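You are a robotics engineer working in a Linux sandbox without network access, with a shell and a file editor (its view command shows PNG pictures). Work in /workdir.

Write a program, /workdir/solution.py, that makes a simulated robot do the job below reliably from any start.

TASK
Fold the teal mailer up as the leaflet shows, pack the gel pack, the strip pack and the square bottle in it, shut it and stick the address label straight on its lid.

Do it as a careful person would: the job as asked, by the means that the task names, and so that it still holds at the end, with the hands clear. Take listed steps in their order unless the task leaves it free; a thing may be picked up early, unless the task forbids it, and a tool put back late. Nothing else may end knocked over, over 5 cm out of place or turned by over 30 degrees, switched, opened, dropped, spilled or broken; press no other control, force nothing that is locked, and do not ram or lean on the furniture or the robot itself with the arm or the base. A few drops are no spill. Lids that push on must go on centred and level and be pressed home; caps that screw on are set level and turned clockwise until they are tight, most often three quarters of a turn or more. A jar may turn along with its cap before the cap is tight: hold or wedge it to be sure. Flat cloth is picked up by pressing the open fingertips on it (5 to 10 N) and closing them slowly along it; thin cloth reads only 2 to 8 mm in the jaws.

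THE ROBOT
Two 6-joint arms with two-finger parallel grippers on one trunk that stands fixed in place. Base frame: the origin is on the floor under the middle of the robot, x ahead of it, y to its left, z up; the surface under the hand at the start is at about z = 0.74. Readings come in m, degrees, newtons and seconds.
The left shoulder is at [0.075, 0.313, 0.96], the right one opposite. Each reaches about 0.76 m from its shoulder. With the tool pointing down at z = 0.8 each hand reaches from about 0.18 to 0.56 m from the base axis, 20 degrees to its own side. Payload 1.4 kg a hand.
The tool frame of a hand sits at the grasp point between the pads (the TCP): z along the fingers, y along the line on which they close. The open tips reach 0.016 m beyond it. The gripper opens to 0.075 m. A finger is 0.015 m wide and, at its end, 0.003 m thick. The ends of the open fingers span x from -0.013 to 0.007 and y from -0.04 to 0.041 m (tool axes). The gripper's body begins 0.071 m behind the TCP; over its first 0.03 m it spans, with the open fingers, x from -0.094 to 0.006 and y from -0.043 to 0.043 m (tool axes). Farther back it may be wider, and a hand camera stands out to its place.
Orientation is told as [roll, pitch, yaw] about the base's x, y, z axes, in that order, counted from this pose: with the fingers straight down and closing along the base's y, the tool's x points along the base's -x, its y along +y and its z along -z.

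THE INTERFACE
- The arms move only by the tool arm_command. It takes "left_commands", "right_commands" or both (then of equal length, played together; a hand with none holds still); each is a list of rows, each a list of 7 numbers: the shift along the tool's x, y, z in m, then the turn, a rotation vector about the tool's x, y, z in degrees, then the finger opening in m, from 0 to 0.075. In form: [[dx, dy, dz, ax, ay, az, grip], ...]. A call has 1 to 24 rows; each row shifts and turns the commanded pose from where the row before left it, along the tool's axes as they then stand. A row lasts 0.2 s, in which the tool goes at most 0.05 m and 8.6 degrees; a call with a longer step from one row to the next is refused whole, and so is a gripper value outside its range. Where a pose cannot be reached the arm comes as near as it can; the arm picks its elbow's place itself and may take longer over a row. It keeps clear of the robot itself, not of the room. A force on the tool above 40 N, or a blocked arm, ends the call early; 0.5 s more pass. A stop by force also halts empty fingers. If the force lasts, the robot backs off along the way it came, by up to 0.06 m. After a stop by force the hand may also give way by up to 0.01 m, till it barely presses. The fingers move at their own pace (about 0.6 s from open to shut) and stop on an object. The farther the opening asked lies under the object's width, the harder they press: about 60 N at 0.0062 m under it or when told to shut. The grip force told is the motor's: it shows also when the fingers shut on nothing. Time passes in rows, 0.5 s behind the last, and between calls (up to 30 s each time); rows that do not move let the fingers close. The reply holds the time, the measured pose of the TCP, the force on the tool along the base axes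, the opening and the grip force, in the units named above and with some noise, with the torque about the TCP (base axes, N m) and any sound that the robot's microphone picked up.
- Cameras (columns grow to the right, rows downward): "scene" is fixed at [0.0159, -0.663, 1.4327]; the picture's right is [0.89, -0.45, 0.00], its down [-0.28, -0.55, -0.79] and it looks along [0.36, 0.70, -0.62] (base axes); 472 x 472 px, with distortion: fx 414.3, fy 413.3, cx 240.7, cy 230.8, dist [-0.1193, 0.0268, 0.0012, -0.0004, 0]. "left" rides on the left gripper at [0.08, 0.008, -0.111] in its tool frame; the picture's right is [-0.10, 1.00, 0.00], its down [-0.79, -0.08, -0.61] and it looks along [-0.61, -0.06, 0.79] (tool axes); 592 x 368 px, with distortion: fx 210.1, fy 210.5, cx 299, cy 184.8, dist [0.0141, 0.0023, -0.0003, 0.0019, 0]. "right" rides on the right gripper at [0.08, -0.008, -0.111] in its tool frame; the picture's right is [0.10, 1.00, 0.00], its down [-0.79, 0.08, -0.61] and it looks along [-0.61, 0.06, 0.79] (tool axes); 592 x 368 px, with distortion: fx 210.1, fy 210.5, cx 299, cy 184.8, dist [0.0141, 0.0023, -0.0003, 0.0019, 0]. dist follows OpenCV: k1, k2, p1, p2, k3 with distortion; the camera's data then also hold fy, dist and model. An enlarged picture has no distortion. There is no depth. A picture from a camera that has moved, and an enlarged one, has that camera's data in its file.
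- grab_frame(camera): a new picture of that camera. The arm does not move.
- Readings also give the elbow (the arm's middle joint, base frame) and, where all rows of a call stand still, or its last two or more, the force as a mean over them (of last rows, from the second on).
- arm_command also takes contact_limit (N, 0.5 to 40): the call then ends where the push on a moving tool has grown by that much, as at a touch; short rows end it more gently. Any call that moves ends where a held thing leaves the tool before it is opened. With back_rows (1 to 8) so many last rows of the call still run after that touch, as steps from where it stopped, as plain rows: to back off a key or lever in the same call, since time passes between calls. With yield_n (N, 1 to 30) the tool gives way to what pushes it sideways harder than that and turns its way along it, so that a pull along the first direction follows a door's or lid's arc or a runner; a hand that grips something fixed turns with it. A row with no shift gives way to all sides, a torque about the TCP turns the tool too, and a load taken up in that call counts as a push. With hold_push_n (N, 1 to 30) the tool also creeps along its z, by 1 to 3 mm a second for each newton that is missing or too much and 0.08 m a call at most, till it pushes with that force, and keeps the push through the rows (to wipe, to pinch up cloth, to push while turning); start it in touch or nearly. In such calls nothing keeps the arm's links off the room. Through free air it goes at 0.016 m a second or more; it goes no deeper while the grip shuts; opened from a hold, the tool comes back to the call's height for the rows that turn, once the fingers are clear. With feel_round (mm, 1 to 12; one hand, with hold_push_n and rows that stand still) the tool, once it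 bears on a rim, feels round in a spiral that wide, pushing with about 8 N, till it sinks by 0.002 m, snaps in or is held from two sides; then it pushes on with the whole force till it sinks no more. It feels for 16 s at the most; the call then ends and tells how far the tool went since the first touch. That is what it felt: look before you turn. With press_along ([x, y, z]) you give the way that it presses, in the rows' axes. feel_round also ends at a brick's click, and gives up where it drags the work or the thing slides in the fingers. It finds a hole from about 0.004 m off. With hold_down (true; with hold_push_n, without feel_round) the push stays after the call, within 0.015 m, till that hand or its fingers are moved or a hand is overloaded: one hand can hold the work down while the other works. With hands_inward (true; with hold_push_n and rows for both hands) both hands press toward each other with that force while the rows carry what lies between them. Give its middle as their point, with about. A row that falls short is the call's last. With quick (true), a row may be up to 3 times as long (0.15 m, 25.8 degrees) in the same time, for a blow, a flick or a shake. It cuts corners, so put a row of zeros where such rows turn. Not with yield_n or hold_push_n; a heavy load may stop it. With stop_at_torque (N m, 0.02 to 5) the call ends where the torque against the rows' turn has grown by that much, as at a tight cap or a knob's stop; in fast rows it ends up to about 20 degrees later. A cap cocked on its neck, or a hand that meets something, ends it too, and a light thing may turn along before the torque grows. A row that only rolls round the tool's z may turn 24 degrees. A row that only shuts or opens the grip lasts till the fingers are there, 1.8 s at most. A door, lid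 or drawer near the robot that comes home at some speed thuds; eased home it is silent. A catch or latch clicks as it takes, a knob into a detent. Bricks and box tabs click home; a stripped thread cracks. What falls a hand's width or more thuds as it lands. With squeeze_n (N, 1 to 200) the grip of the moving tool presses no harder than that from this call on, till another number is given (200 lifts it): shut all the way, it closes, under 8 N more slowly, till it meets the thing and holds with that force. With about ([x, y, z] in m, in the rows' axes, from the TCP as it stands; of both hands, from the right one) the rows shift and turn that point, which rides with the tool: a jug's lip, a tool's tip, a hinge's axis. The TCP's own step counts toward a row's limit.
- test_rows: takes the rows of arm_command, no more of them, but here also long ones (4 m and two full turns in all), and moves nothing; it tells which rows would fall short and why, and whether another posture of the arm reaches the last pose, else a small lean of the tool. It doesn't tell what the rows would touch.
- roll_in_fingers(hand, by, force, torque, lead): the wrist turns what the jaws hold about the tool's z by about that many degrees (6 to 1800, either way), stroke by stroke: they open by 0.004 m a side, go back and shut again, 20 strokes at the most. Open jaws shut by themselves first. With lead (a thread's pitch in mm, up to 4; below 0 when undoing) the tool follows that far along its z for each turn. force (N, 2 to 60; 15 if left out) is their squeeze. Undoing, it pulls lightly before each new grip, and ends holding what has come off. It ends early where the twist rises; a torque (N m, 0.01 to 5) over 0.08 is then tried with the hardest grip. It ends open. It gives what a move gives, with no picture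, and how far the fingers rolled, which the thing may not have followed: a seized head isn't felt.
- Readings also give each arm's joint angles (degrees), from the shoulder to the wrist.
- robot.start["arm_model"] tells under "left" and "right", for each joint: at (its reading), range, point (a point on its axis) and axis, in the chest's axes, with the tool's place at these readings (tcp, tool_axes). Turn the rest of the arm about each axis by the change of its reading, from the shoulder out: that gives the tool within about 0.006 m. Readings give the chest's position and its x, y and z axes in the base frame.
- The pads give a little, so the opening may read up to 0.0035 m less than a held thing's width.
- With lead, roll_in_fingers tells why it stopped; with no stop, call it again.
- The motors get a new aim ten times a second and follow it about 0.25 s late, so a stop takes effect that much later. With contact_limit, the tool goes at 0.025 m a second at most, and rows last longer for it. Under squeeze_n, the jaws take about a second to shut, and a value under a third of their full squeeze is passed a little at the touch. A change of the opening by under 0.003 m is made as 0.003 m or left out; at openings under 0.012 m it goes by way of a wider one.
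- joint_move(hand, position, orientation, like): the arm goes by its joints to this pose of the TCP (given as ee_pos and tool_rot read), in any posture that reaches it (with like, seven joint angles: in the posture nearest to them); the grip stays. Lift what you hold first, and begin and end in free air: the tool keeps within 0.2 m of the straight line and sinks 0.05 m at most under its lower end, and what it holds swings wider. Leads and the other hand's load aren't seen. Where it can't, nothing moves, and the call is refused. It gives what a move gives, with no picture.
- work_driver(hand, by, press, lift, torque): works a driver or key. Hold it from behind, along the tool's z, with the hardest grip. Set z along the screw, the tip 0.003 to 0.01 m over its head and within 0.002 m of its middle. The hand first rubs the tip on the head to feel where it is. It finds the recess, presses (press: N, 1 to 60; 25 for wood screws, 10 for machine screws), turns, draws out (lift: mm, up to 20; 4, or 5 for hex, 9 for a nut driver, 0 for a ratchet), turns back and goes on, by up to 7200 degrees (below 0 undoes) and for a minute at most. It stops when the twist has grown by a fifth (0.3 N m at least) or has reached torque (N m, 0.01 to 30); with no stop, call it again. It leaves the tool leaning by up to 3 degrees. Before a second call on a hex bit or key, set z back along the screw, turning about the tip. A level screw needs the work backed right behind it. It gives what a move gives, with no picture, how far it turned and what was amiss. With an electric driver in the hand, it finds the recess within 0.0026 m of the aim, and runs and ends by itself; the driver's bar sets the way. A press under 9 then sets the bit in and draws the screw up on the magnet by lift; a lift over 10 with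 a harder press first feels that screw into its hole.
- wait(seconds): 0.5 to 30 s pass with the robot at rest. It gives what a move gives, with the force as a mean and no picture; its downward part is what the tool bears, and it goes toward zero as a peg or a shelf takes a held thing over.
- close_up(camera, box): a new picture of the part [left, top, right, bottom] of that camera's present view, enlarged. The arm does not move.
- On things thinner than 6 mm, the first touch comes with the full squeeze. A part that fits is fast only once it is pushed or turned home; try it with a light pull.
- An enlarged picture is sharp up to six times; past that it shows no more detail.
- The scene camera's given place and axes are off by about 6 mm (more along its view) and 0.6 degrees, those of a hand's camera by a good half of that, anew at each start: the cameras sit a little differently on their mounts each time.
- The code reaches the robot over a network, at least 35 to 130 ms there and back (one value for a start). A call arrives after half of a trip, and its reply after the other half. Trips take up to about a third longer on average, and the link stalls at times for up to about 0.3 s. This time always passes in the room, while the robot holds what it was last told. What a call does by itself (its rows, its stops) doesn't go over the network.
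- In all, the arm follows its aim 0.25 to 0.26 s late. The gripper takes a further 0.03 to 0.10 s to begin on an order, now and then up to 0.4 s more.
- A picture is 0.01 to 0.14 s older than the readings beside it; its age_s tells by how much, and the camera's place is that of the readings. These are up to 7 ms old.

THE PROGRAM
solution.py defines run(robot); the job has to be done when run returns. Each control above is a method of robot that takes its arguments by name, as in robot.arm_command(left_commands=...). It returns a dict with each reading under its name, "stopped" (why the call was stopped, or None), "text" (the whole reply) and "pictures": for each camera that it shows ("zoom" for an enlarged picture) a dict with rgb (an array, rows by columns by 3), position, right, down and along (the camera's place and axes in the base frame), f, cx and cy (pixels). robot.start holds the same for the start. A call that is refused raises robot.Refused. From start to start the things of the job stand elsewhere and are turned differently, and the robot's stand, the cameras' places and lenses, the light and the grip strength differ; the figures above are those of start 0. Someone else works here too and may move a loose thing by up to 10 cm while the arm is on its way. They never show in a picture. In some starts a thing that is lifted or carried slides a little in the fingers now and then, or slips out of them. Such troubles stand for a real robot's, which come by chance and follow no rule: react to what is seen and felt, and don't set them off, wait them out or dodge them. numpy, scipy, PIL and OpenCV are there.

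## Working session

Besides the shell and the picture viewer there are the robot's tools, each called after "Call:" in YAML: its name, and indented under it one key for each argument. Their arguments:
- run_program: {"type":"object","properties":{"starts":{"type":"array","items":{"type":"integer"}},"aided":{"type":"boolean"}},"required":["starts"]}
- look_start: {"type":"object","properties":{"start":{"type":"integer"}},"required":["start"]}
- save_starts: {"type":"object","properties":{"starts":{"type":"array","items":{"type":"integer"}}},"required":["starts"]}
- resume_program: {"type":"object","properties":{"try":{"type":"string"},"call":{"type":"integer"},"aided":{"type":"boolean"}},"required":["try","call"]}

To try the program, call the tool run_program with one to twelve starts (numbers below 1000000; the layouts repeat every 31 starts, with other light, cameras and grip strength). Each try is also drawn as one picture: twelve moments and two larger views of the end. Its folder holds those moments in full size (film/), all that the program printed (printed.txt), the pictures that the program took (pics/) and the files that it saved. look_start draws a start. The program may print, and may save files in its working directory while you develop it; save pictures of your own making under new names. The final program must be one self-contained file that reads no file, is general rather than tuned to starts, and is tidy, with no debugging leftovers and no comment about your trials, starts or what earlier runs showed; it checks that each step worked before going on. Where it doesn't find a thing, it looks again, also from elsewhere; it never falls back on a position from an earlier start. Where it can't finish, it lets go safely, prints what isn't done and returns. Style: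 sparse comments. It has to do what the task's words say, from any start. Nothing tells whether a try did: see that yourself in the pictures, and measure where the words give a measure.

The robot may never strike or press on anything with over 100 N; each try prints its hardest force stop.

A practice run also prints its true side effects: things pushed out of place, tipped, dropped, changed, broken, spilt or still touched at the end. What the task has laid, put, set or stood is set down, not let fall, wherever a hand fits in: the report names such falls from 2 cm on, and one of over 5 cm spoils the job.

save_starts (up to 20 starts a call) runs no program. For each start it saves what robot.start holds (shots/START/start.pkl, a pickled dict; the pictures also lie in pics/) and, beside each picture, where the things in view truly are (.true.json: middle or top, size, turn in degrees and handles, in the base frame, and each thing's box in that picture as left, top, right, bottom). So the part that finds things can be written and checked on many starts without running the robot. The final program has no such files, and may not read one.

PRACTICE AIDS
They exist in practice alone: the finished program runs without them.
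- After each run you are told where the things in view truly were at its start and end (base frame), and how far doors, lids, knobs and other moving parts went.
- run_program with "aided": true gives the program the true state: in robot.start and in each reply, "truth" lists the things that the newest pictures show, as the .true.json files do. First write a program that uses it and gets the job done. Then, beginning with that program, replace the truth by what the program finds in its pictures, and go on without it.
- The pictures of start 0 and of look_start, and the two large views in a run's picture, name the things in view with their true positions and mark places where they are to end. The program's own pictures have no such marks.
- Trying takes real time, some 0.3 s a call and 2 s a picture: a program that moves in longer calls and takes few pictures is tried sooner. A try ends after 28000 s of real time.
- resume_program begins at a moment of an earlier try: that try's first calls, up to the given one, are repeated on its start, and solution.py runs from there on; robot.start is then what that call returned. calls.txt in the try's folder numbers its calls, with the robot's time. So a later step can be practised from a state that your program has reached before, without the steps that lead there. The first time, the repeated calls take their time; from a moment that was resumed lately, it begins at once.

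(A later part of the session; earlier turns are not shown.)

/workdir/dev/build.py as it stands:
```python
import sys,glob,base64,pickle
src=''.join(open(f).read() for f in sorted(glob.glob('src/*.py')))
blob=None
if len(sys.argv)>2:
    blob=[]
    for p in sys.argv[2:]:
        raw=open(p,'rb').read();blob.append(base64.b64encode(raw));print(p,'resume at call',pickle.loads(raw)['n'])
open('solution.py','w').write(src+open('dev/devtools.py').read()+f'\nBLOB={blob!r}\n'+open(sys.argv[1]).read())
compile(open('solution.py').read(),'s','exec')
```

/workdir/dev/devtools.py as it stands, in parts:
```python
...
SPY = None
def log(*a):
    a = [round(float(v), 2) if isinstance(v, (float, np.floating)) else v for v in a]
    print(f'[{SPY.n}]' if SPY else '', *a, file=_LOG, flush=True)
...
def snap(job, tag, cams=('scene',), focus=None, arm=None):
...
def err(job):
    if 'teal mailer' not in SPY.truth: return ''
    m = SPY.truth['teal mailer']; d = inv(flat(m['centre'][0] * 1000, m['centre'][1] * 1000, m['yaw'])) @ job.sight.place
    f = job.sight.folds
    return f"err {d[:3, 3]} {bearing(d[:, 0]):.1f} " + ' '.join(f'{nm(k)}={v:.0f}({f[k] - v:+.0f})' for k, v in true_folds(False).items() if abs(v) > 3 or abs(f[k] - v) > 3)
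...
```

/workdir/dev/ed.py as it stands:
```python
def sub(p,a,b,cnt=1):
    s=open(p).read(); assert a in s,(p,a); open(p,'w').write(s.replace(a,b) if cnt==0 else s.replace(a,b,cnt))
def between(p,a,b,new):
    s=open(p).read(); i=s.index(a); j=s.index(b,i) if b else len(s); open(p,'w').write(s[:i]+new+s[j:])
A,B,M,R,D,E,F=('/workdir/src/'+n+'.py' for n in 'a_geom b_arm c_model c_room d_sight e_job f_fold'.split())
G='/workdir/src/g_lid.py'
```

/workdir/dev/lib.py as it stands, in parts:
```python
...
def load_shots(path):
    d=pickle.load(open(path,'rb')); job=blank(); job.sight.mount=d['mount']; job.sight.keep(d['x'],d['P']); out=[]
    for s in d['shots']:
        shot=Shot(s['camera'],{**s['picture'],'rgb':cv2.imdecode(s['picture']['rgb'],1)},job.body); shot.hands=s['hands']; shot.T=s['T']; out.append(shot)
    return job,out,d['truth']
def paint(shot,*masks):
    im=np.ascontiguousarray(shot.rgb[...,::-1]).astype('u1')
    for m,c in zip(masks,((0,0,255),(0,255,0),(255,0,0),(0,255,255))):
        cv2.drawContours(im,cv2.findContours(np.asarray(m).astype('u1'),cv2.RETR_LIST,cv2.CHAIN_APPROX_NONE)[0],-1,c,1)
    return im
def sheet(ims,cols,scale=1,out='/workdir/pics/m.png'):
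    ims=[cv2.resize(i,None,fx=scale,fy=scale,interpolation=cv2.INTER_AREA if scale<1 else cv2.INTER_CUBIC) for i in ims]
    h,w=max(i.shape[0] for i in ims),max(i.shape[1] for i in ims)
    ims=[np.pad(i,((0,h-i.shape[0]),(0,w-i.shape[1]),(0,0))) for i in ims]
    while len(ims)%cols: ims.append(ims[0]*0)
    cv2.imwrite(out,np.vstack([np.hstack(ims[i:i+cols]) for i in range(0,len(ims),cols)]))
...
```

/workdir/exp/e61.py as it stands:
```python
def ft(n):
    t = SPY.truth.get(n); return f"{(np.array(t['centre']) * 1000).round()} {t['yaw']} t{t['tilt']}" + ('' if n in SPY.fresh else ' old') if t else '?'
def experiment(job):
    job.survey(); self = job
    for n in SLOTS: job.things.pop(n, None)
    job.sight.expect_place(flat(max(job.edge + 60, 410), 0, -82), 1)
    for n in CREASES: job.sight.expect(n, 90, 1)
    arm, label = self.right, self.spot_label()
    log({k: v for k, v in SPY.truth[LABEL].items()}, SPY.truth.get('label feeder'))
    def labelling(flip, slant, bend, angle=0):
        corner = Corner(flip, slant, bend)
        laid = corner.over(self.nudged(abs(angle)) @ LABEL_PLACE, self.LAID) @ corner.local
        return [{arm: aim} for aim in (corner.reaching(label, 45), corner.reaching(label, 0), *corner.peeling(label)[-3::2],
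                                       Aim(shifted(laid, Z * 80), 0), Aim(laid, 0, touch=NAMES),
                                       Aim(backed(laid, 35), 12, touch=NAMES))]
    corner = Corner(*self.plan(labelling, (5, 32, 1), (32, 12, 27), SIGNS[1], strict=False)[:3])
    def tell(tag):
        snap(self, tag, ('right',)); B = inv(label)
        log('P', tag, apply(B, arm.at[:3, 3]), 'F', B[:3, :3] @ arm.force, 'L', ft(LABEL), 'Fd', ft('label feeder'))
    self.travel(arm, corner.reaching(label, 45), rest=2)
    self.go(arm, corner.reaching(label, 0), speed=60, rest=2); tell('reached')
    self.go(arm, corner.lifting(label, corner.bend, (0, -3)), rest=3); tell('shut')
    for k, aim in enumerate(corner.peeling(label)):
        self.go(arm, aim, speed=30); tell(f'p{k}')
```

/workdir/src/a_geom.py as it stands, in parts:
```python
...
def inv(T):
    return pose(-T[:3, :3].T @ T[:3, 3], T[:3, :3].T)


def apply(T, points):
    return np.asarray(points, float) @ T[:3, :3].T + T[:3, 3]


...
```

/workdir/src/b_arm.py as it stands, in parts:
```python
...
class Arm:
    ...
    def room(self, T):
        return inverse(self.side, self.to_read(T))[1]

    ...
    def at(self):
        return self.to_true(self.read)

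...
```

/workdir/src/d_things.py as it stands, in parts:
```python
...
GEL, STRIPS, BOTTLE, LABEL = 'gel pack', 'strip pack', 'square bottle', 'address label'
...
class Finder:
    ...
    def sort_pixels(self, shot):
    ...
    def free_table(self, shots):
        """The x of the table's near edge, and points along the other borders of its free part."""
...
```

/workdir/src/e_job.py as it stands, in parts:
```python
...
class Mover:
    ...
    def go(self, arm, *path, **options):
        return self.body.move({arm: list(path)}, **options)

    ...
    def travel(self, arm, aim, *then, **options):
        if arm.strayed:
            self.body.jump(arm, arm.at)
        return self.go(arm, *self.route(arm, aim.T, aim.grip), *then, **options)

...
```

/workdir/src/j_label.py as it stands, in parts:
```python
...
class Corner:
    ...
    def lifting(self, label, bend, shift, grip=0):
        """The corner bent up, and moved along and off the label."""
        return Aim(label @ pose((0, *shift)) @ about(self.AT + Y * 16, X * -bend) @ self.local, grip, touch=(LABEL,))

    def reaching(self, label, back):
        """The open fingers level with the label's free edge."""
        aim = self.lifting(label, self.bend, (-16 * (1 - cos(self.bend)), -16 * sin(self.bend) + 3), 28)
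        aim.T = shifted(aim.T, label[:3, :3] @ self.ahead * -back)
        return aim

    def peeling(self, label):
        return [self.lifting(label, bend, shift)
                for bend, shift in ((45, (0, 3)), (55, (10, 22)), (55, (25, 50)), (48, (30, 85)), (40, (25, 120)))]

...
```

Call:
run_program:
  starts: [77,25,72,108,139,170]
  aided: true

```text
start 77: the program ran to its end; ended at 67 s after 47 calls; force stops 0; side effects: wj label is still touched; picture: runs/098_start77/film.png
truly, at the start (base frame, m): teal mailer middle [0.474, 0.003, 0.741], turned -87.0 degrees; gel pack middle [0.664, 0.285, 0.748], turned 114.0 degrees; teal mailer inside top [0.478, 0.003, 0.743], turned -87.0 degrees; strip pack middle [0.473, 0.314, 0.748], turned -19.0 degrees; square bottle middle [0.421, 0.43, 0.755], turned -115.0 degrees; address label middle [0.517, -0.391, 0.815], turned -56.0 degrees; teal mailer front wall middle [0.392, 0.0, 0.741], turned to 0.0 degrees (shut 90.0, open 0.0); teal mailer right front ear middle [0.398, -0.119, 0.741], turned to -0.0 degrees (shut 90.0, open 0.0); teal mailer left front ear middle [0.388, 0.118, 0.741], turned to -0.0 degrees (shut 90.0, open 0.0); teal mailer right outer wall middle [0.48, -0.124, 0.741], turned to -0.0 degrees (shut 90.0, open 0.0); teal mailer right wall top middle [0.481, -0.156, 0.741], turned to 0.0 degrees (shut 90.0, open 0.0); teal mailer right inner wall middle [0.483, -0.188, 0.741], turned to 0.0 degrees (shut 90.0, open 0.0); teal mailer left outer wall middle [0.469, 0.131, 0.741], turned to -0.0 degrees (shut 90.0, open 0.0); teal mailer left wall top middle [0.467, 0.163, 0.741], turned to 0.0 degrees (shut 90.0, open 0.0); teal mailer back wall middle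 [0.557, 0.007, 0.741], turned to -0.0 degrees (shut 90.0, open 0.0); teal mailer right back ear middle [0.561, -0.112, 0.741], turned to 0.0 degrees (shut 90.0, open 0.0)
truly, at the end (base frame, m): teal mailer middle [0.474, 0.003, 0.741], turned -87.0 degrees; gel pack middle [0.664, 0.285, 0.748], turned 114.0 degrees; teal mailer inside top [0.478, 0.003, 0.743], turned -87.0 degrees; strip pack middle [0.473, 0.314, 0.748], turned -19.0 degrees; square bottle middle [0.421, 0.43, 0.755], turned -115.0 degrees; address label middle [0.533, -0.386, 0.918], turned -51.0 degrees; label feeder middle [0.548, -0.37, 0.777], turned -56.0 degrees; teal mailer left front ear middle [0.388, 0.118, 0.741], turned to -0.0 degrees (shut 90.0, open 0.0); teal mailer left inner wall middle [0.466, 0.195, 0.741], turned to 0.0 degrees (shut 90.0, open 0.0); teal mailer left wall top middle [0.467, 0.163, 0.741], turned to 0.0 degrees (shut 90.0, open 0.0); teal mailer right inner wall middle [0.483, -0.188, 0.741], turned to 0.0 degrees (shut 90.0, open 0.0); teal mailer left outer wall middle [0.469, 0.131, 0.741], turned to -0.0 degrees (shut 90.0, open 0.0); teal mailer right wall top middle [0.481, -0.156, 0.741], turned to 0.0 degrees (shut 90.0, open 0.0); teal mailer right outer wall middle [0.48, -0.124, 0.741], turned to -0.0 degrees (shut 90.0, open 0.0); teal mailer front wall middle [0.392, 0.0, 0.741], turned to 0.0 degrees (shut 90.0, open 0.0); teal mailer left back ear middle [0.551, 0.125, 0.741], turned to 0.0 degrees (shut 90.0, open 0.0)
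truly, parts that move: teal mailer front wall turns from 90 (shut) to 0 (open) degrees: 0 at the start, 0 to 0 on the way, 0 at the end; teal mailer right front ear turns from 90 (shut) to 0 (open) degrees: -0 at the start, -0 to -0 on the way, -0 at the end; teal mailer left front ear turns from 90 (shut) to 0 (open) degrees: -0 at the start, -0 to -0 on the way, -0 at the end; teal mailer right outer wall turns from 90 (shut) to 0 (open) degrees: -0 at the start, -0 to -0 on the way, -0 at the end; teal mailer right wall top turns from 90 (shut) to 0 (open) degrees: 0 at the start, 0 to 0 on the way, 0 at the end; teal mailer right inner wall turns from 90 (shut) to 0 (open) degrees: 0 at the start, 0 to 0 on the way, 0 at the end; teal mailer left outer wall turns from 90 (shut) to 0 (open) degrees: -0 at the start, -0 to -0 on the way, -0 at the end; teal mailer left wall top turns from 90 (shut) to 0 (open) degrees: 0 at the start, 0 to 0 on the way, 0 at the end

start 25: the program ran to its end; ended at 66 s after 47 calls; force stops 0; side effects: wj label is still touched; picture: runs/098_start25/film.png
truly, at the start (base frame, m): teal mailer middle [0.461, -0.19, 0.741], turned -86.0 degrees; gel pack middle [0.649, 0.195, 0.748], turned 21.0 degrees; teal mailer inside top [0.465, -0.189, 0.743], turned -86.0 degrees; strip pack middle [0.532, 0.152, 0.748], turned -115.0 degrees; square bottle middle [0.396, 0.109, 0.755], turned -140.0 degrees; address label middle [0.613, -0.503, 0.815], turned -80.0 degrees; teal mailer front wall middle [0.379, -0.196, 0.741], turned to 0.0 degrees (shut 90.0, open 0.0); teal mailer right front ear middle [0.389, -0.314, 0.741], turned to -0.0 degrees (shut 90.0, open 0.0); teal mailer left front ear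 middle [0.371, -0.077, 0.741], turned to -0.0 degrees (shut 90.0, open 0.0); teal mailer right outer wall middle [0.471, -0.317, 0.741], turned to -0.0 degrees (shut 90.0, open 0.0); teal mailer left outer wall middle [0.452, -0.063, 0.741], turned to -0.0 degrees (shut 90.0, open 0.0); teal mailer right wall top middle [0.473, -0.349, 0.741], turned to 0.0 degrees (shut 90.0, open 0.0); teal mailer back wall middle [0.544, -0.184, 0.741], turned to -0.0 degrees (shut 90.0, open 0.0); teal mailer left wall top middle [0.449, -0.03, 0.741], turned to 0.0 degrees (shut 90.0, open 0.0); teal mailer right inner wall middle [0.475, -0.381, 0.741], turned to 0.0 degrees (shut 90.0, open 0.0); teal mailer right back ear middle [0.551, -0.302, 0.741], turned to 0.0 degrees (shut 90.0, open 0.0)
truly, at the end (base frame, m): teal mailer middle [0.461, -0.19, 0.741], turned -86.0 degrees; gel pack middle [0.649, 0.195, 0.748], turned 21.0 degrees; teal mailer inside top [0.465, -0.189, 0.743], turned -86.0 degrees; strip pack middle [0.532, 0.152, 0.748], turned -115.0 degrees; square bottle middle [0.396, 0.109, 0.755], turned -140.0 degrees; address label middle [0.602, -0.489, 0.828], turned -89.0 degrees; label feeder middle [0.639, -0.488, 0.778], turned -89.0 degrees; teal mailer right inner wall middle [0.475, -0.381, 0.741], turned to 0.0 degrees (shut 90.0, open 0.0); teal mailer right wall top middle [0.473, -0.349, 0.741], turned to 0.0 degrees (shut 90.0, open 0.0); teal mailer right back ear middle [0.551, -0.302, 0.741], turned to 0.0 degrees (shut 90.0, open 0.0); teal mailer right outer wall middle [0.471, -0.317, 0.741], turned to -0.0 degrees (shut 90.0, open 0.0); teal mailer right lid wing middle [0.634, -0.285, 0.741], turned to 0.0 degrees (shut 90.0, open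 0.0); teal mailer right front ear middle [0.389, -0.314, 0.741], turned to -0.0 degrees (shut 90.0, open 0.0); teal mailer back wall middle [0.544, -0.184, 0.741], turned to -0.0 degrees (shut 90.0, open 0.0); teal mailer lid middle [0.625, -0.178, 0.741], turned to -0.0 degrees (shut 90.0, open 0.0); teal mailer front wall middle [0.379, -0.196, 0.741], turned to 0.0 degrees (shut 90.0, open 0.0)
truly, parts that move: teal mailer front wall turns from 90 (shut) to 0 (open) degrees: 0 at the start, 0 to 0 on the way, 0 at the end; teal mailer right front ear turns from 90 (shut) to 0 (open) degrees: -0 at the start, -0 to -0 on the way, -0 at the end; teal mailer left front ear turns from 90 (shut) to 0 (open) degrees: -0 at the start, -0 to -0 on the way, -0 at the end; teal mailer right outer wall turns from 90 (shut) to 0 (open) degrees: -0 at the start, -0 to -0 on the way, -0 at the end; teal mailer left outer wall turns from 90 (shut) to 0 (open) degrees: -0 at the start, -0 to -0 on the way, -0 at the end; teal mailer right wall top turns from 90 (shut) to 0 (open) degrees: 0 at the start, 0 to 0 on the way, 0 at the end; teal mailer back wall turns from 90 (shut) to 0 (open) degrees: -0 at the start, -0 to -0 on the way, -0 at the end; teal mailer left wall top turns from 90 (shut) to 0 (open) degrees: 0 at the start, 0 to 0 on the way, 0 at the end

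start 72: the program ran to its end; ended at 67 s after 47 calls; force stops 0; side effects: wj label is still touched; picture: runs/098_start72/film.png
truly, at the start (base frame, m): teal mailer middle [0.458, -0.055, 0.742], turned -116.0 degrees; gel pack middle [0.365, 0.314, 0.748], turned 165.0 degrees; teal mailer inside top [0.461, -0.057, 0.743], turned -116.0 degrees; strip pack middle [0.617, 0.219, 0.748], turned 171.0 degrees; square bottle middle [0.438, 0.219, 0.755], turned -21.0 degrees; address label middle [0.502, -0.387, 0.815], turned -74.0 degrees; teal mailer right front ear middle [0.332, -0.125, 0.742], turned to -0.0 degrees (shut 90.0, open 0.0); teal mailer left front ear middle [0.437, 0.087, 0.742], turned to -0.0 degrees (shut 90.0, open 0.0); teal mailer front wall middle [0.383, -0.019, 0.742], turned to -0.0 degrees (shut 90.0, open 0.0); teal mailer right outer wall middle [0.401, -0.169, 0.742], turned to -0.0 degrees (shut 90.0, open 0.0); teal mailer right wall top middle [0.387, -0.198, 0.742], turned to -0.0 degrees (shut 90.0, open 0.0); teal mailer right inner wall middle [0.373, -0.227, 0.742], turned to -0.0 degrees (shut 90.0, open 0.0); teal mailer left outer wall middle [0.514, 0.059, 0.742], turned to -0.0 degrees (shut 90.0, open 0.0); teal mailer left wall top middle [0.528, 0.088, 0.742], turned to -0.0 degrees (shut 90.0, open 0.0); teal mailer left inner wall middle [0.542, 0.117, 0.742], turned to -0.0 degrees (shut 90.0, open 0.0); teal mailer right back ear middle [0.478, -0.198, 0.742], turned to -0.0 degrees (shut 90.0, open 0.0)
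truly, at the end (base frame, m): teal mailer middle [0.458, -0.055, 0.742], turned -116.0 degrees; gel pack middle [0.365, 0.314, 0.748], turned 165.0 degrees; teal mailer inside top [0.461, -0.057, 0.743], turned -116.0 degrees; strip pack middle [0.617, 0.219, 0.748], turned 171.0 degrees; square bottle middle [0.438, 0.219, 0.755], turned -21.0 degrees; address label middle [0.517, -0.381, 0.919], turned -69.0 degrees; label feeder middle [0.538, -0.377, 0.777], turned -74.0 degrees; teal mailer right lid wing middle [0.558, -0.225, 0.742], turned to -0.0 degrees (shut 90.0, open 0.0); teal mailer right back ear middle [0.478, -0.198, 0.742], turned to -0.0 degrees (shut 90.0, open 0.0); teal mailer right inner wall middle [0.373, -0.227, 0.742], turned to -0.0 degrees (shut 90.0, open 0.0); teal mailer left front ear middle [0.437, 0.087, 0.742], turned to -0.0 degrees (shut 90.0, open 0.0); teal mailer right wall top middle [0.387, -0.198, 0.742], turned to -0.0 degrees (shut 90.0, open 0.0); teal mailer right outer wall middle [0.401, -0.169, 0.742], turned to -0.0 degrees (shut 90.0, open 0.0); teal mailer left inner wall middle [0.542, 0.117, 0.742], turned to -0.0 degrees (shut 90.0, open 0.0); teal mailer left wall top middle [0.528, 0.088, 0.742], turned to -0.0 degrees (shut 90.0, open 0.0); teal mailer left outer wall middle [0.514, 0.059, 0.742], turned to -0.0 degrees (shut 90.0, open 0.0)
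truly, parts that move: teal mailer right front ear turns from 90 (shut) to 0 (open) degrees: -0 at the start, -0 to -0 on the way, -0 at the end; teal mailer left front ear turns from 90 (shut) to 0 (open) degrees: -0 at the start, -0 to -0 on the way, -0 at the end; teal mailer front wall turns from 90 (shut) to 0 (open) degrees: -0 at the start, -0 to -0 on the way, -0 at the end; teal mailer right outer wall turns from 90 (shut) to 0 (open) degrees: -0 at the start, -0 to -0 on the way, -0 at the end; teal mailer right wall top turns from 90 (shut) to 0 (open) degrees: -0 at the start, -0 to -0 on the way, -0 at the end; teal mailer right inner wall turns from 90 (shut) to 0 (open) degrees: -0 at the start, -0 to -0 on the way, -0 at the end; teal mailer left outer wall turns from 90 (shut) to 0 (open) degrees: -0 at the start, -0 to -0 on the way, -0 at the end; teal mailer left wall top turns from 90 (shut) to 0 (open) degrees: -0 at the start, -0 to -0 on the way, -0 at the end

start 108: the program ran to its end; ended at 64 s after 47 calls; force stops 0; side effects: wj label is still touched; picture: runs/098_start108/film.png
truly, at the start (base frame, m): teal mailer middle [0.474, 0.003, 0.741], turned -87.0 degrees; gel pack middle [0.664, 0.285, 0.748], turned 114.0 degrees; teal mailer inside top [0.478, 0.004, 0.743], turned -87.0 degrees; strip pack middle [0.473, 0.314, 0.748], turned -19.0 degrees; square bottle middle [0.421, 0.43, 0.755], turned -115.0 degrees; address label middle [0.517, -0.391, 0.815], turned -56.0 degrees; teal mailer left front ear middle [0.388, 0.118, 0.741], turned to -0.0 degrees (shut 90.0, open 0.0); teal mailer left inner wall middle [0.466, 0.195, 0.741], turned to 0.0 degrees (shut 90.0, open 0.0); teal mailer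 left wall top middle [0.467, 0.163, 0.741], turned to 0.0 degrees (shut 90.0, open 0.0); teal mailer left outer wall middle [0.469, 0.131, 0.741], turned to -0.0 degrees (shut 90.0, open 0.0); label feeder middle [0.548, -0.37, 0.777], turned -56.0 degrees; teal mailer front wall middle [0.392, 0.0, 0.741], turned to 0.0 degrees (shut 90.0, open 0.0); teal mailer left back ear middle [0.551, 0.125, 0.741], turned to 0.0 degrees (shut 90.0, open 0.0); teal mailer right inner wall middle [0.483, -0.188, 0.741], turned to 0.0 degrees (shut 90.0, open 0.0); teal mailer back wall middle [0.557, 0.007, 0.741], turned to -0.0 degrees (shut 90.0, open 0.0); teal mailer left lid wing middle [0.634, 0.119, 0.741], turned to 0.0 degrees (shut 90.0, open 0.0)
truly, at the end (base frame, m): teal mailer middle [0.474, 0.003, 0.741], turned -87.0 degrees; gel pack middle [0.664, 0.285, 0.748], turned 114.0 degrees; teal mailer inside top [0.478, 0.004, 0.743], turned -87.0 degrees; strip pack middle [0.473, 0.314, 0.748], turned -19.0 degrees; square bottle middle [0.421, 0.43, 0.755], turned -115.0 degrees; address label middle [0.535, -0.379, 0.915], turned -49.0 degrees; label feeder middle [0.548, -0.37, 0.777], turned -55.0 degrees; teal mailer left front ear middle [0.388, 0.118, 0.741], turned to -0.0 degrees (shut 90.0, open 0.0); teal mailer left inner wall middle [0.466, 0.195, 0.741], turned to 0.0 degrees (shut 90.0, open 0.0); teal mailer left wall top middle [0.467, 0.163, 0.741], turned to 0.0 degrees (shut 90.0, open 0.0); teal mailer right inner wall middle [0.483, -0.188, 0.741], turned to 0.0 degrees (shut 90.0, open 0.0); teal mailer left outer wall middle [0.469, 0.131, 0.741], turned to -0.0 degrees (shut 90.0, open 0.0); teal mailer right wall top middle [0.482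, -0.156, 0.741], turned to 0.0 degrees (shut 90.0, open 0.0); teal mailer right outer wall middle [0.48, -0.124, 0.741], turned to -0.0 degrees (shut 90.0, open 0.0); teal mailer left back ear middle [0.551, 0.125, 0.741], turned to 0.0 degrees (shut 90.0, open 0.0); teal mailer front wall middle [0.392, 0.0, 0.741], turned to 0.0 degrees (shut 90.0, open 0.0)
truly, parts that move: teal mailer left front ear turns from 90 (shut) to 0 (open) degrees: -0 at the start, -0 to -0 on the way, -0 at the end; teal mailer left inner wall turns from 90 (shut) to 0 (open) degrees: 0 at the start, 0 to 0 on the way, 0 at the end; teal mailer left wall top turns from 90 (shut) to 0 (open) degrees: 0 at the start, 0 to 0 on the way, 0 at the end; teal mailer left outer wall turns from 90 (shut) to 0 (open) degrees: -0 at the start, -0 to -0 on the way, -0 at the end; teal mailer front wall turns from 90 (shut) to 0 (open) degrees: 0 at the start, 0 to 0 on the way, 0 at the end; teal mailer left back ear turns from 90 (shut) to 0 (open) degrees: 0 at the start, 0 to 0 on the way, 0 at the end; teal mailer right inner wall turns from 90 (shut) to 0 (open) degrees: 0 at the start, 0 to 0 on the way, 0 at the end; teal mailer back wall turns from 90 (shut) to 0 (open) degrees: -0 at the start, -0 to -0 on the way, -0 at the end

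start 139: the program ran to its end; ended at 65 s after 49 calls; force stops 0; side effects: wj label is still touched; picture: runs/098_start139/film.png
truly, at the start (base frame, m): teal mailer middle [0.474, 0.003, 0.741], turned -87.0 degrees; gel pack middle [0.664, 0.285, 0.748], turned 114.0 degrees; teal mailer inside top [0.478, 0.004, 0.743], turned -87.0 degrees; strip pack middle [0.473, 0.314, 0.748], turned -19.0 degrees; square bottle middle [0.421, 0.43, 0.755], turned -115.0 degrees; address label middle [0.517, -0.391, 0.815], turned -56.0 degrees; teal mailer right front ear middle [0.398, -0.119, 0.741], turned to -0.0 degrees (shut 90.0, open 0.0); teal mailer front wall middle [0.392, 0.0, 0.741], turned to 0.0 degrees (shut 90.0, open 0.0); teal mailer right outer wall middle [0.48, -0.124, 0.741], turned to -0.0 degrees (shut 90.0, open 0.0); teal mailer right wall top middle [0.482, -0.156, 0.741], turned to 0.0 degrees (shut 90.0, open 0.0); teal mailer left front ear middle [0.388, 0.118, 0.741], turned to -0.0 degrees (shut 90.0, open 0.0); teal mailer right inner wall middle [0.483, -0.188, 0.741], turned to 0.0 degrees (shut 90.0, open 0.0); teal mailer left inner wall middle [0.466, 0.195, 0.741], turned to 0.0 degrees (shut 90.0, open 0.0); teal mailer left wall top middle [0.467, 0.163, 0.741], turned to 0.0 degrees (shut 90.0, open 0.0); teal mailer left outer wall middle [0.469, 0.131, 0.741], turned to -0.0 degrees (shut 90.0, open 0.0); teal mailer right back ear middle [0.561, -0.111, 0.741], turned to 0.0 degrees (shut 90.0, open 0.0)
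truly, at the end (base frame, m): teal mailer middle [0.474, 0.003, 0.741], turned -87.0 degrees; gel pack middle [0.664, 0.285, 0.748], turned 114.0 degrees; teal mailer inside top [0.478, 0.004, 0.743], turned -87.0 degrees; strip pack middle [0.473, 0.314, 0.748], turned -19.0 degrees; square bottle middle [0.421, 0.43, 0.755], turned -115.0 degrees; address label middle [0.531, -0.382, 0.918], turned -50.0 degrees; label feeder middle [0.548, -0.37, 0.777], turned -56.0 degrees; teal mailer left front ear middle [0.388, 0.118, 0.741], turned to -0.0 degrees (shut 90.0, open 0.0); teal mailer left inner wall middle [0.466, 0.195, 0.741], turned to 0.0 degrees (shut 90.0, open 0.0); teal mailer left wall top middle [0.467, 0.163, 0.741], turned to 0.0 degrees (shut 90.0, open 0.0); teal mailer right inner wall middle [0.483, -0.188, 0.741], turned to 0.0 degrees (shut 90.0, open 0.0); teal mailer left outer wall middle [0.469, 0.131, 0.741], turned to -0.0 degrees (shut 90.0, open 0.0); teal mailer right wall top middle [0.482, -0.156, 0.741], turned to 0.0 degrees (shut 90.0, open 0.0); teal mailer right outer wall middle [0.48, -0.124, 0.741], turned to -0.0 degrees (shut 90.0, open 0.0); teal mailer left back ear middle [0.551, 0.125, 0.741], turned to 0.0 degrees (shut 90.0, open 0.0); teal mailer front wall middle [0.392, 0.0, 0.741], turned to 0.0 degrees (shut 90.0, open 0.0)
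truly, parts that move: teal mailer right front ear turns from 90 (shut) to 0 (open) degrees: -0 at the start, -0 to -0 on the way, -0 at the end; teal mailer front wall turns from 90 (shut) to 0 (open) degrees: 0 at the start, 0 to 0 on the way, 0 at the end; teal mailer right outer wall turns from 90 (shut) to 0 (open) degrees: -0 at the start, -0 to -0 on the way, -0 at the end; teal mailer right wall top turns from 90 (shut) to 0 (open) degrees: 0 at the start, 0 to 0 on the way, 0 at the end; teal mailer left front ear turns from 90 (shut) to 0 (open) degrees: -0 at the start, -0 to -0 on the way, -0 at the end; teal mailer right inner wall turns from 90 (shut) to 0 (open) degrees: 0 at the start, 0 to 0 on the way, 0 at the end; teal mailer left inner wall turns from 90 (shut) to 0 (open) degrees: 0 at the start, 0 to 0 on the way, 0 at the end; teal mailer left wall top turns from 90 (shut) to 0 (open) degrees: 0 at the start, 0 to 0 on the way, 0 at the end

start 170: the program ran to its end; ended at 40 s after 30 calls; force stops 0; side effects: none; picture: runs/098_start170/film.png
truly, at the start (base frame, m): teal mailer middle [0.474, 0.003, 0.741], turned -87.0 degrees; gel pack middle [0.664, 0.285, 0.748], turned 114.0 degrees; teal mailer inside top [0.478, 0.003, 0.743], turned -87.0 degrees; strip pack middle [0.473, 0.314, 0.748], turned -19.0 degrees; square bottle middle [0.421, 0.43, 0.755], turned -115.0 degrees; address label middle [0.517, -0.391, 0.815], turned -56.0 degrees; teal mailer front wall middle [0.392, 0.0, 0.741], turned to 0.0 degrees (shut 90.0, open 0.0); teal mailer right front ear middle [0.398, -0.119, 0.741], turned to -0.0 degrees (shut 90.0, open 0.0); teal mailer left front ear middle [0.388, 0.118, 0.741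], turned to -0.0 degrees (shut 90.0, open 0.0); teal mailer right outer wall middle [0.48, -0.124, 0.741], turned to -0.0 degrees (shut 90.0, open 0.0); teal mailer right wall top middle [0.481, -0.156, 0.741], turned to 0.0 degrees (shut 90.0, open 0.0); teal mailer right inner wall middle [0.483, -0.188, 0.741], turned to 0.0 degrees (shut 90.0, open 0.0); teal mailer left outer wall middle [0.469, 0.131, 0.741], turned to -0.0 degrees (shut 90.0, open 0.0); teal mailer left wall top middle [0.467, 0.163, 0.741], turned to 0.0 degrees (shut 90.0, open 0.0); teal mailer back wall middle [0.557, 0.007, 0.741], turned to -0.0 degrees (shut 90.0, open 0.0); teal mailer right back ear middle [0.561, -0.112, 0.741], turned to 0.0 degrees (shut 90.0, open 0.0)
truly, at the end (base frame, m): teal mailer middle [0.474, 0.003, 0.741], turned -87.0 degrees; gel pack middle [0.664, 0.285, 0.748], turned 114.0 degrees; teal mailer inside top [0.478, 0.003, 0.743], turned -87.0 degrees; strip pack middle [0.473, 0.314, 0.748], turned -19.0 degrees; square bottle middle [0.421, 0.43, 0.755], turned -115.0 degrees; address label middle [0.517, -0.391, 0.815], turned -56.0 degrees; teal mailer right front ear middle [0.398, -0.119, 0.741], turned to -0.0 degrees (shut 90.0, open 0.0); teal mailer left front ear middle [0.388, 0.118, 0.741], turned to -0.0 degrees (shut 90.0, open 0.0); teal mailer left inner wall middle [0.466, 0.195, 0.741], turned to 0.0 degrees (shut 90.0, open 0.0); teal mailer right inner wall middle [0.483, -0.188, 0.741], turned to 0.0 degrees (shut 90.0, open 0.0); teal mailer left wall top middle [0.467, 0.163, 0.741], turned to 0.0 degrees (shut 90.0, open 0.0); teal mailer right wall top middle [0.481, -0.156, 0.741], turned to 0.0 degrees (shut 90.0, open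 0.0); label feeder middle [0.548, -0.37, 0.777], turned -56.0 degrees; teal mailer right outer wall middle [0.48, -0.124, 0.741], turned to -0.0 degrees (shut 90.0, open 0.0); teal mailer left outer wall middle [0.469, 0.131, 0.741], turned to -0.0 degrees (shut 90.0, open 0.0); teal mailer front wall middle [0.392, 0.0, 0.741], turned to 0.0 degrees (shut 90.0, open 0.0)
truly, parts that move: teal mailer front wall turns from 90 (shut) to 0 (open) degrees: 0 at the start, 0 to 0 on the way, 0 at the end; teal mailer right front ear turns from 90 (shut) to 0 (open) degrees: -0 at the start, -0 to -0 on the way, -0 at the end; teal mailer left front ear turns from 90 (shut) to 0 (open) degrees: -0 at the start, -0 to -0 on the way, -0 at the end; teal mailer right outer wall turns from 90 (shut) to 0 (open) degrees: -0 at the start, -0 to -0 on the way, -0 at the end; teal mailer right wall top turns from 90 (shut) to 0 (open) degrees: 0 at the start, 0 to 0 on the way, 0 at the end; teal mailer right inner wall turns from 90 (shut) to 0 (open) degrees: 0 at the start, 0 to 0 on the way, 0 at the end; teal mailer left outer wall turns from 90 (shut) to 0 (open) degrees: -0 at the start, -0 to -0 on the way, -0 at the end; teal mailer left wall top turns from 90 (shut) to 0 (open) degrees: 0 at the start, 0 to 0 on the way, 0 at the end
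EXC
```

```bash
cd /workdir; for d in runs/098_*; do echo $d; grep " P \|labelling\|Error" $d/log.txt | sed -E 's/ +/ /g' | cut -c1-200; done; grep "'name'" runs/098_start77/log.txt | cut -c1-900
```

```text
runs/098_start108
[32] plan labelling [ 1. 5. 32. 1.] [ 5. 50. 28. 50. 50. 50.] 0.02 
[35] P reached [ 30.5 -32.6 1.4] F [ 0.5 1.9 -0.9] L [ 517. -391. 815.] -56.0 t0 Fd [ 548. -370. 777.] -56.0 t0
[37] P shut [ 30.5 -32.7 8.4] F [ 1. 3.7 -2. ] L [ 518. -390. 823.] -55.0 t0 Fd [ 548. -370. 777.] -55.0 t0
[39] P p0 [ 30. -29.7 13.6] F [ 0.5 1.8 -1.1] L [ 518. -389. 826.] -55.0 t0 Fd [ 548. -370. 777.] -55.0 t0
[41] P p1 [ 29.5 -25.1 18.4] F [0.1 1.5 2.9] L [ 518. -387. 828.] -55.0 t0 Fd [ 548. -370. 777.] -55.0 t0
[43] P p2 [ 28.6 -22.4 25.7] F [-0.3 1.6 10.3] L [ 518. -386. 833.] -55.0 t12 Fd [ 548. -370. 777.] -55.0 t0
[45] P p3 [33.2 4.5 94.3] F [ 0.4 -0.6 1.3] L [ 540. -378. 878.] -50.0 t57 Fd [ 548. -370. 777.] -55.0 t0
[47] P p4 [ 32.2 -2.5 127.4] F [ 0.3 -0.8 1. ] L [ 535. -379. 915.] -49.0 t51 Fd [ 548. -370. 777.] -55.0 t0
runs/098_start139
[34] plan labelling [ 1. 5. 32. 1.] [ 5. 50. 28. 50. 50. 50.] 0.01 
[37] P reached [ 33.7 -30.7 4.9] F [ 0.5 1.9 -1.5] L [ 517. -391. 815.] -56.0 t0 Fd [ 548. -370. 777.] -56.0 t0
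[39] P shut [ 34.4 -28.9 6.2] F [-0. 1.4 -1.3] L [ 517. -390. 823.] -56.0 t0 Fd [ 548. -370. 777.] -56.0 t0
[41] P p0 [ 33.9 -26.3 10.3] F [-0.6 -0.4 -0.1] L [ 517. -389. 826.] -56.0 t0 Fd [ 548. -370. 777.] -56.0 t0
[43] P p1 [ 33.3 -23.2 14.1] F [-0.9 0.1 4. ] L [ 517. -387. 828.] -56.0 t0 Fd [ 548. -370. 777.] -56.0 t0
[45] P p2 [32.2 -1.8 47.4] F [0.2 0. 2.2] L [ 532. -377. 845.] -54.0 t36 Fd [ 548. -370. 777.] -56.0 t0
[47] P p3 [33.1 4. 91.3] F [ 0.4 -0.6 1.4] L [ 534. -378. 881.] -51.0 t58 Fd [ 548. -370. 777.] -56.0 t0
[49] P p4 [ 34.1 -1.8 126.8] F [ 0.4 -0.8 1.5] L [ 531. -382. 918.] -50.0 t52 Fd [ 548. -370. 777.] -56.0 t0
runs/098_start170
ValueError: zero-size array to reduction operation minimum which has no identity
runs/098_start25
[32] plan labelling [ -1. -19. 32. 1.] [ 6. 54. 34. 22. 50. 50.] 0.0 
[35] P reached [ 31.7 -30.8 3.8] F [ 3.7 5. -3.6] L [ 613. -503. 815.] -80.0 t0 Fd [ 649. -497. 777.] -80.0 t0
[37] P shut [ 32.5 -28.3 10.2] F [ 5.2 7.5 -5.5] L [ 613. -503. 823.] -79.0 t0 Fd [ 649. -497. 777.] -79.0 t0
[39] P p0 [ 32.4 -25.8 14.4] F [-1.6 -1.7 1.5] L [ 613. -503. 826.] -79.0 t0 Fd [ 649. -497. 777.] -79.0 t0
[41] P p1 [ 31.9 -22.8 17.1] F [-1.4 -0.2 1.6] L [ 613. -502. 828.] -79.0 t0 Fd [ 649. -497. 777.] -79.0 t0
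[43] P p2 [ 27.3 -24.2 20.6] F [-2.9 -1.2 6.9] L [ 611. -500. 829.] -81.0 t0 Fd [ 648. -496. 777.] -81.0 t0
[45] P p3 [ 24.6 -26.9 24.8] F [-3.2 -1. 9.7] L [ 610. -499. 828.] -82.0 t0 Fd [ 647. -495. 777.] -82.0 t0
[47] P p4 [ 10.2 -40.7 27.4] F [-3.2 -2.8 14.4] L [ 602. -489. 828.] -89.0 t0 Fd [ 639. -488. 778.] -89.0 t0
runs/098_start72
[32] plan labelling [ 1. 6. 32. 2.] [ 6. 49. 23. 50. 50. 50.] 0.0 
[35] P reached [ 32.5 -31.6 4.3] F [-0.1 1.6 -0.8] L [ 502. -387. 815.] -74.0 t0 Fd [ 537. -377. 777.] -74.0 t0
[37] P shut [ 33.6 -29.1 8.2] F [-0.2 2.7 -2.5] L [ 502. -387. 823.] -74.0 t0 Fd [ 538. -377. 777.] -74.0 t0
[39] P p0 [ 33.8 -26.5 12.1] F [-0.3 -0.2 -0. ] L [ 502. -386. 826.] -74.0 t0 Fd [ 538. -377. 777.] -74.0 t0
[41] P p1 [ 30.2 -23.1 28. ] F [-0.4 1.7 -0.5] L [ 502. -384. 835.] -74.0 t28 Fd [ 538. -377. 777.] -74.0 t0
[43] P p2 [33.1 -0.4 60.6] F [-0.2 -0.2 0.7] L [ 518. -381. 851.] -72.0 t51 Fd [ 538. -377. 777.] -74.0 t0
[45] P p3 [32.1 3.1 93.8] F [ 0.4 -0.6 1.7] L [ 519. -379. 882.] -69.0 t59 Fd [ 538. -377. 777.] -74.0 t0
[47] P p4 [ 33.1 -3.3 128.5] F [ 0.1 -0.8 1.5] L [ 517. -381. 919.] -69.0 t52 Fd [ 538. -377. 777.] -74.0 t0
runs/098_start77
[32] plan labelling [ 1. 6. 32. 1.] [ 6. 49. 29. 50. 50. 50.] 0.0 
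[35] P reached [ 30.7 -30.4 1.7] F [ 0.7 1.2 -0.8] L [ 517. -391. 815.] -56.0 t0 Fd [ 548. -370. 777.] -56.0 t0
[37] P shut [ 30.2 -28. 5.6] F [ 0.3 0.7 -0.8] L [ 517. -390. 823.] -56.0 t0 Fd [ 548. -370. 777.] -56.0 t0
[39] P p0 [ 30. -25.8 9.5] F [ 0.1 -0.6 0.9] L [ 517. -389. 826.] -56.0 t0 Fd [ 548. -370. 777.] -56.0 t0
[41] P p1 [ 29.4 -23.1 12.6] F [-0.4 -0.2 4.9] L [ 517. -387. 828.] -56.0 t0 Fd [ 548. -370. 777.] -56.0 t0
[43] P p2 [33.8 -2.2 56.8] F [-0. 0.7 1.3] L [ 534. -385. 850.] -55.0 t48 Fd [ 548. -370. 777.] -56.0 t0
[45] P p3 [33.2 4.2 92.1] F [ 1.1 -0. 1.9] L [ 536. -383. 882.] -52.0 t58 Fd [ 548. -370. 777.] -56.0 t0
[47] P p4 [ 33.6 -2.5 125.5] F [ 0.5 -0.6 1.6] L [ 533. -386. 918.] -51.0 t51 Fd [ 548. -370. 777.] -56.0 t0
[32] {'name': 'address label', 'centre': [0.517, -0.391, 0.815], 'size': [0.092, 0.092, 0.0], 'yaw': -56.0, 'tilt': 0, 'foot_top_z': [0.814, 0.816]} {'name': 'label feeder', 'centre': [0.548, -0.37, 0.777], 'size': [0.12, 0.118, 0.075], 'yaw': -56.0, 'tilt': 0, 'foot_top_z': [0.74, 0.815]}
```

```bash
cd /workdir; tail -12 runs/098_start170/log.txt | cut -c1-200; sed -n '/def free_table/,$p' src/d_things.py; sed -n 1,32p src/d_things.py; rm -f pics/m.png; cat > /tmp/t.py <<'P'
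exec(open('/workdir/dev/lib.py').read())
import glob
job,shots,truth=load_shots(glob.glob('runs/098_start170/shots*survey*')[0])
ims=[]
for shot in shots:
    job.finder.sort_pixels(shot); ims.append(paint(shot,shot.kinds['table'])); print(shot.camera,job.finder.tints[shot.camera])
print(job.finder.free_table(shots)[0])
sheet(ims,4,0.6)
P
python3 /tmp/t.py
```

```text
    ~~~~~~~~~~^^^^^^^^^^^^^^^^^^^^^^^^^^^^^^^^^^^^^
  File "solution.py", line 2728, in experiment
    job.survey(); self = job
    ~~~~~~~~~~^^
  File "solution.py", line 1162, in survey
    log('edge', self.edge, far[:, 0].min(), err(self))
                           ~~~~~~~~~~~~~^^
    return umr_minimum(a, axis, None, out, keepdims, initial, where)
ValueError: zero-size array to reduction operation minimum which has no identity

[30] real 44.68 cpu 3.82
    def free_table(self, shots):
        """The x of the table's near edge, and points along the other borders of its free part."""
        bare = morph(np.any([self.from_above([shot], 0, 'table')[0] > 0.9 for shot in shots], 0), cv2.MORPH_OPEN, 5)
        starts = GRID[(bare & (GRID[..., 0] > 160)).argmax(0), 0, 0]
        edge = np.median(starts[abs(abs(GRID[0, :, 1]) - 400) < 130])
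        card = apply(self.sight.place, np.vstack(list(POINTS.values())))
        covered = np.zeros(bare.shape, bool)
        covered[tuple(((card - GRID[0, 0])[:, :2] / CELL).astype(int).T)] = True
        _, parts = cv2.connectedComponents(morph(bare | covered, cv2.MORPH_CLOSE, 21).astype('u1'))
        free = parts == np.bincount(parts[covered]).argmax()
        self.free = morph(free, cv2.MORPH_DILATE, 5)
        return edge, GRID[morph(free, cv2.MORPH_DILATE, 3) & ~free & (GRID[..., 0] > edge + 30)][::3]


# ---------------------------------------------------------------- seeing the other things

GEL, STRIPS, BOTTLE, LABEL = 'gel pack', 'strip pack', 'square bottle', 'address label'
SIZES = {GEL: vec(90, 48, 17), STRIPS: vec(85, 36, 17), BOTTLE: vec(85, 30, 30), LABEL: vec(92, 92, 0)}
FEEDER_TOP = 75.0
FEEDER = block((-60, 60), (-22, 96), (-FEEDER_TOP, 0))
# What fills a thing's outline, and a colour that covers at least this share of a part of it.
LOOKS = {GEL: ('thing', 'blue', block((-45, 45), (-24, 24), (0,)), 0.35),
         STRIPS: ('thing', 'yellow', block((-42, 42), (-18, 18), (0,)), 0.12),
         BOTTLE: ('thing', 'blue', block((26, 42), (-10, 10), (0,)), 0.5),
         LABEL: ('white', 'dark', block((-50, 50), (54, 90), (0,)), 0.8)}


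def corners_of(name, margin=0):
    x, y, z = SIZES[name]
    return block((-x / 2 - margin, x / 2 + margin), (-y / 2 - margin, y / 2 + margin), (0, z))


def shape_of(name):
    """The corners of a thing's top and of all of it."""
    if name != BOTTLE:
        return corners_of(name)[1::2], corners_of(name)
    cap = np.array([(x, 12.5 * cos(a), 15 + 12.5 * sin(a)) for x in (29, 42.5) for a in range(0, 360, 45)])
    return (np.vstack([block((-41, 18), (-13, 13), (30,)), cap]), np.vstack([block((-42.5, 20), (-15, 15), (0, 30)), cap]))


def morph(mask, operation, size):
    return cv2.morphologyEx(mask.astype('u1'), operation, cv2.getStructuringElement(cv2.MORPH_ELLIPSE, (size, size))) > 0


def climb(score, count, steps=(4, 2, 1, 0.4)):
    """Offsets that raise the score as far as ever smaller steps can."""
left [212.1 197.  169.2]
right [223.2 209.  183.8]
left [209.6 194.1 166. ]
right [193.7 181.8 160.6]
left [215.2 199.4 170.6]
right [209.3 196.  172.4]
scene [197.8 179.8 154.8]
358.0
```

View /workdir/pics/m.png

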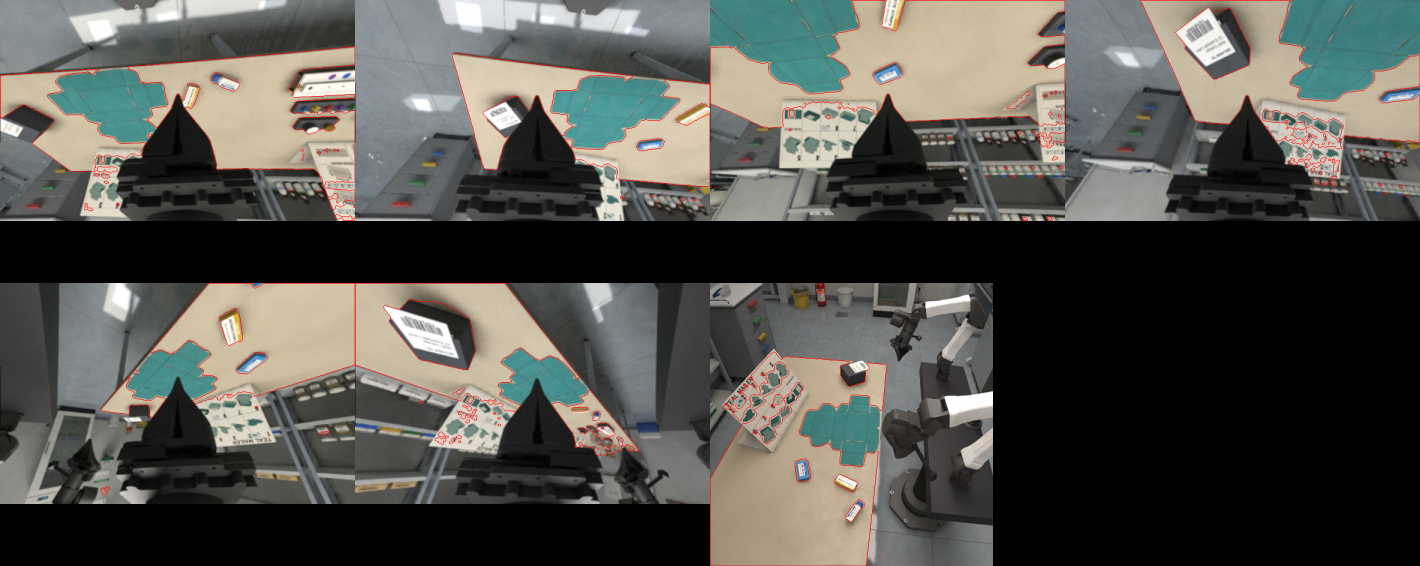

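```bash
cd /workdir; python3 - <<'P'
exec(open('dev/ed.py').read())
sub(E,"log('edge', self.edge, far[:, 0].min(), err(self))","log('edge', self.edge, len(far), err(self))")
from scipy.spatial import cKDTree; import numpy as np
print(cKDTree(np.zeros((0,3))).query(np.ones((2,3)),distance_upper_bound=60))
P
python3 - <<'P'
s=open('/workdir/exp/e61.py').read()
head=s[:s.index("    def tell")]
open('/workdir/exp/e62.py','w').write(head+'''    self.travel(arm, corner.reaching(label, 45), rest=2)
    self.go(arm, corner.reaching(label, 0), speed=60, rest=2)
    self.go(arm, corner.lifting(label, corner.bend, (0, -3)), rest=3)
    def tell(tag):
        snap(self, tag, ('right',)); B = inv(label)
        log('P', tag, apply(B, arm.at[:3, 3]), 'F', B[:3, :3] @ arm.force, 'L', ft(LABEL), 'Fd', ft('label feeder'))
        return SPY.truth[LABEL]['centre'][2] > 0.84
    self.go(arm, *corner.peeling(label)[:2], speed=30); tell('p1')
    base = corner.lifting(label, 55, (4, 8))
    for tag, bend, push in [('up3', 55, (0, 0, 3)), ('back', 55, (0, 4, 3)), ('back2', 55, (0, 7, 3)), ('diag', 55, (-4, 4, 3)), ('in', 55, (-5, 0, 3)), ('out', 55, (5, 0, 3)),
                            ('steep', 75, (0, 4, 3)), ('low', 35, (0, 4, 3)), ('away', 35, (0, -4, 3)), ('up8', 55, (0, 3, 8)), ('up12', 55, (0, 4, 12))]:
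        aim = corner.lifting(label, bend, (4, 8))
        self.go(arm, aim, speed=30)
        aim.push = label[:3, :3] @ push
        if arm.room(aim.T) < 0: log('skip', tag); continue
        self.go(arm, aim, speed=30, rest=3)
        if tell(tag): break
''')
P
python3 dev/build.py exp/e62.py
```

```text
(array([inf, inf]), array([0, 0]))
```

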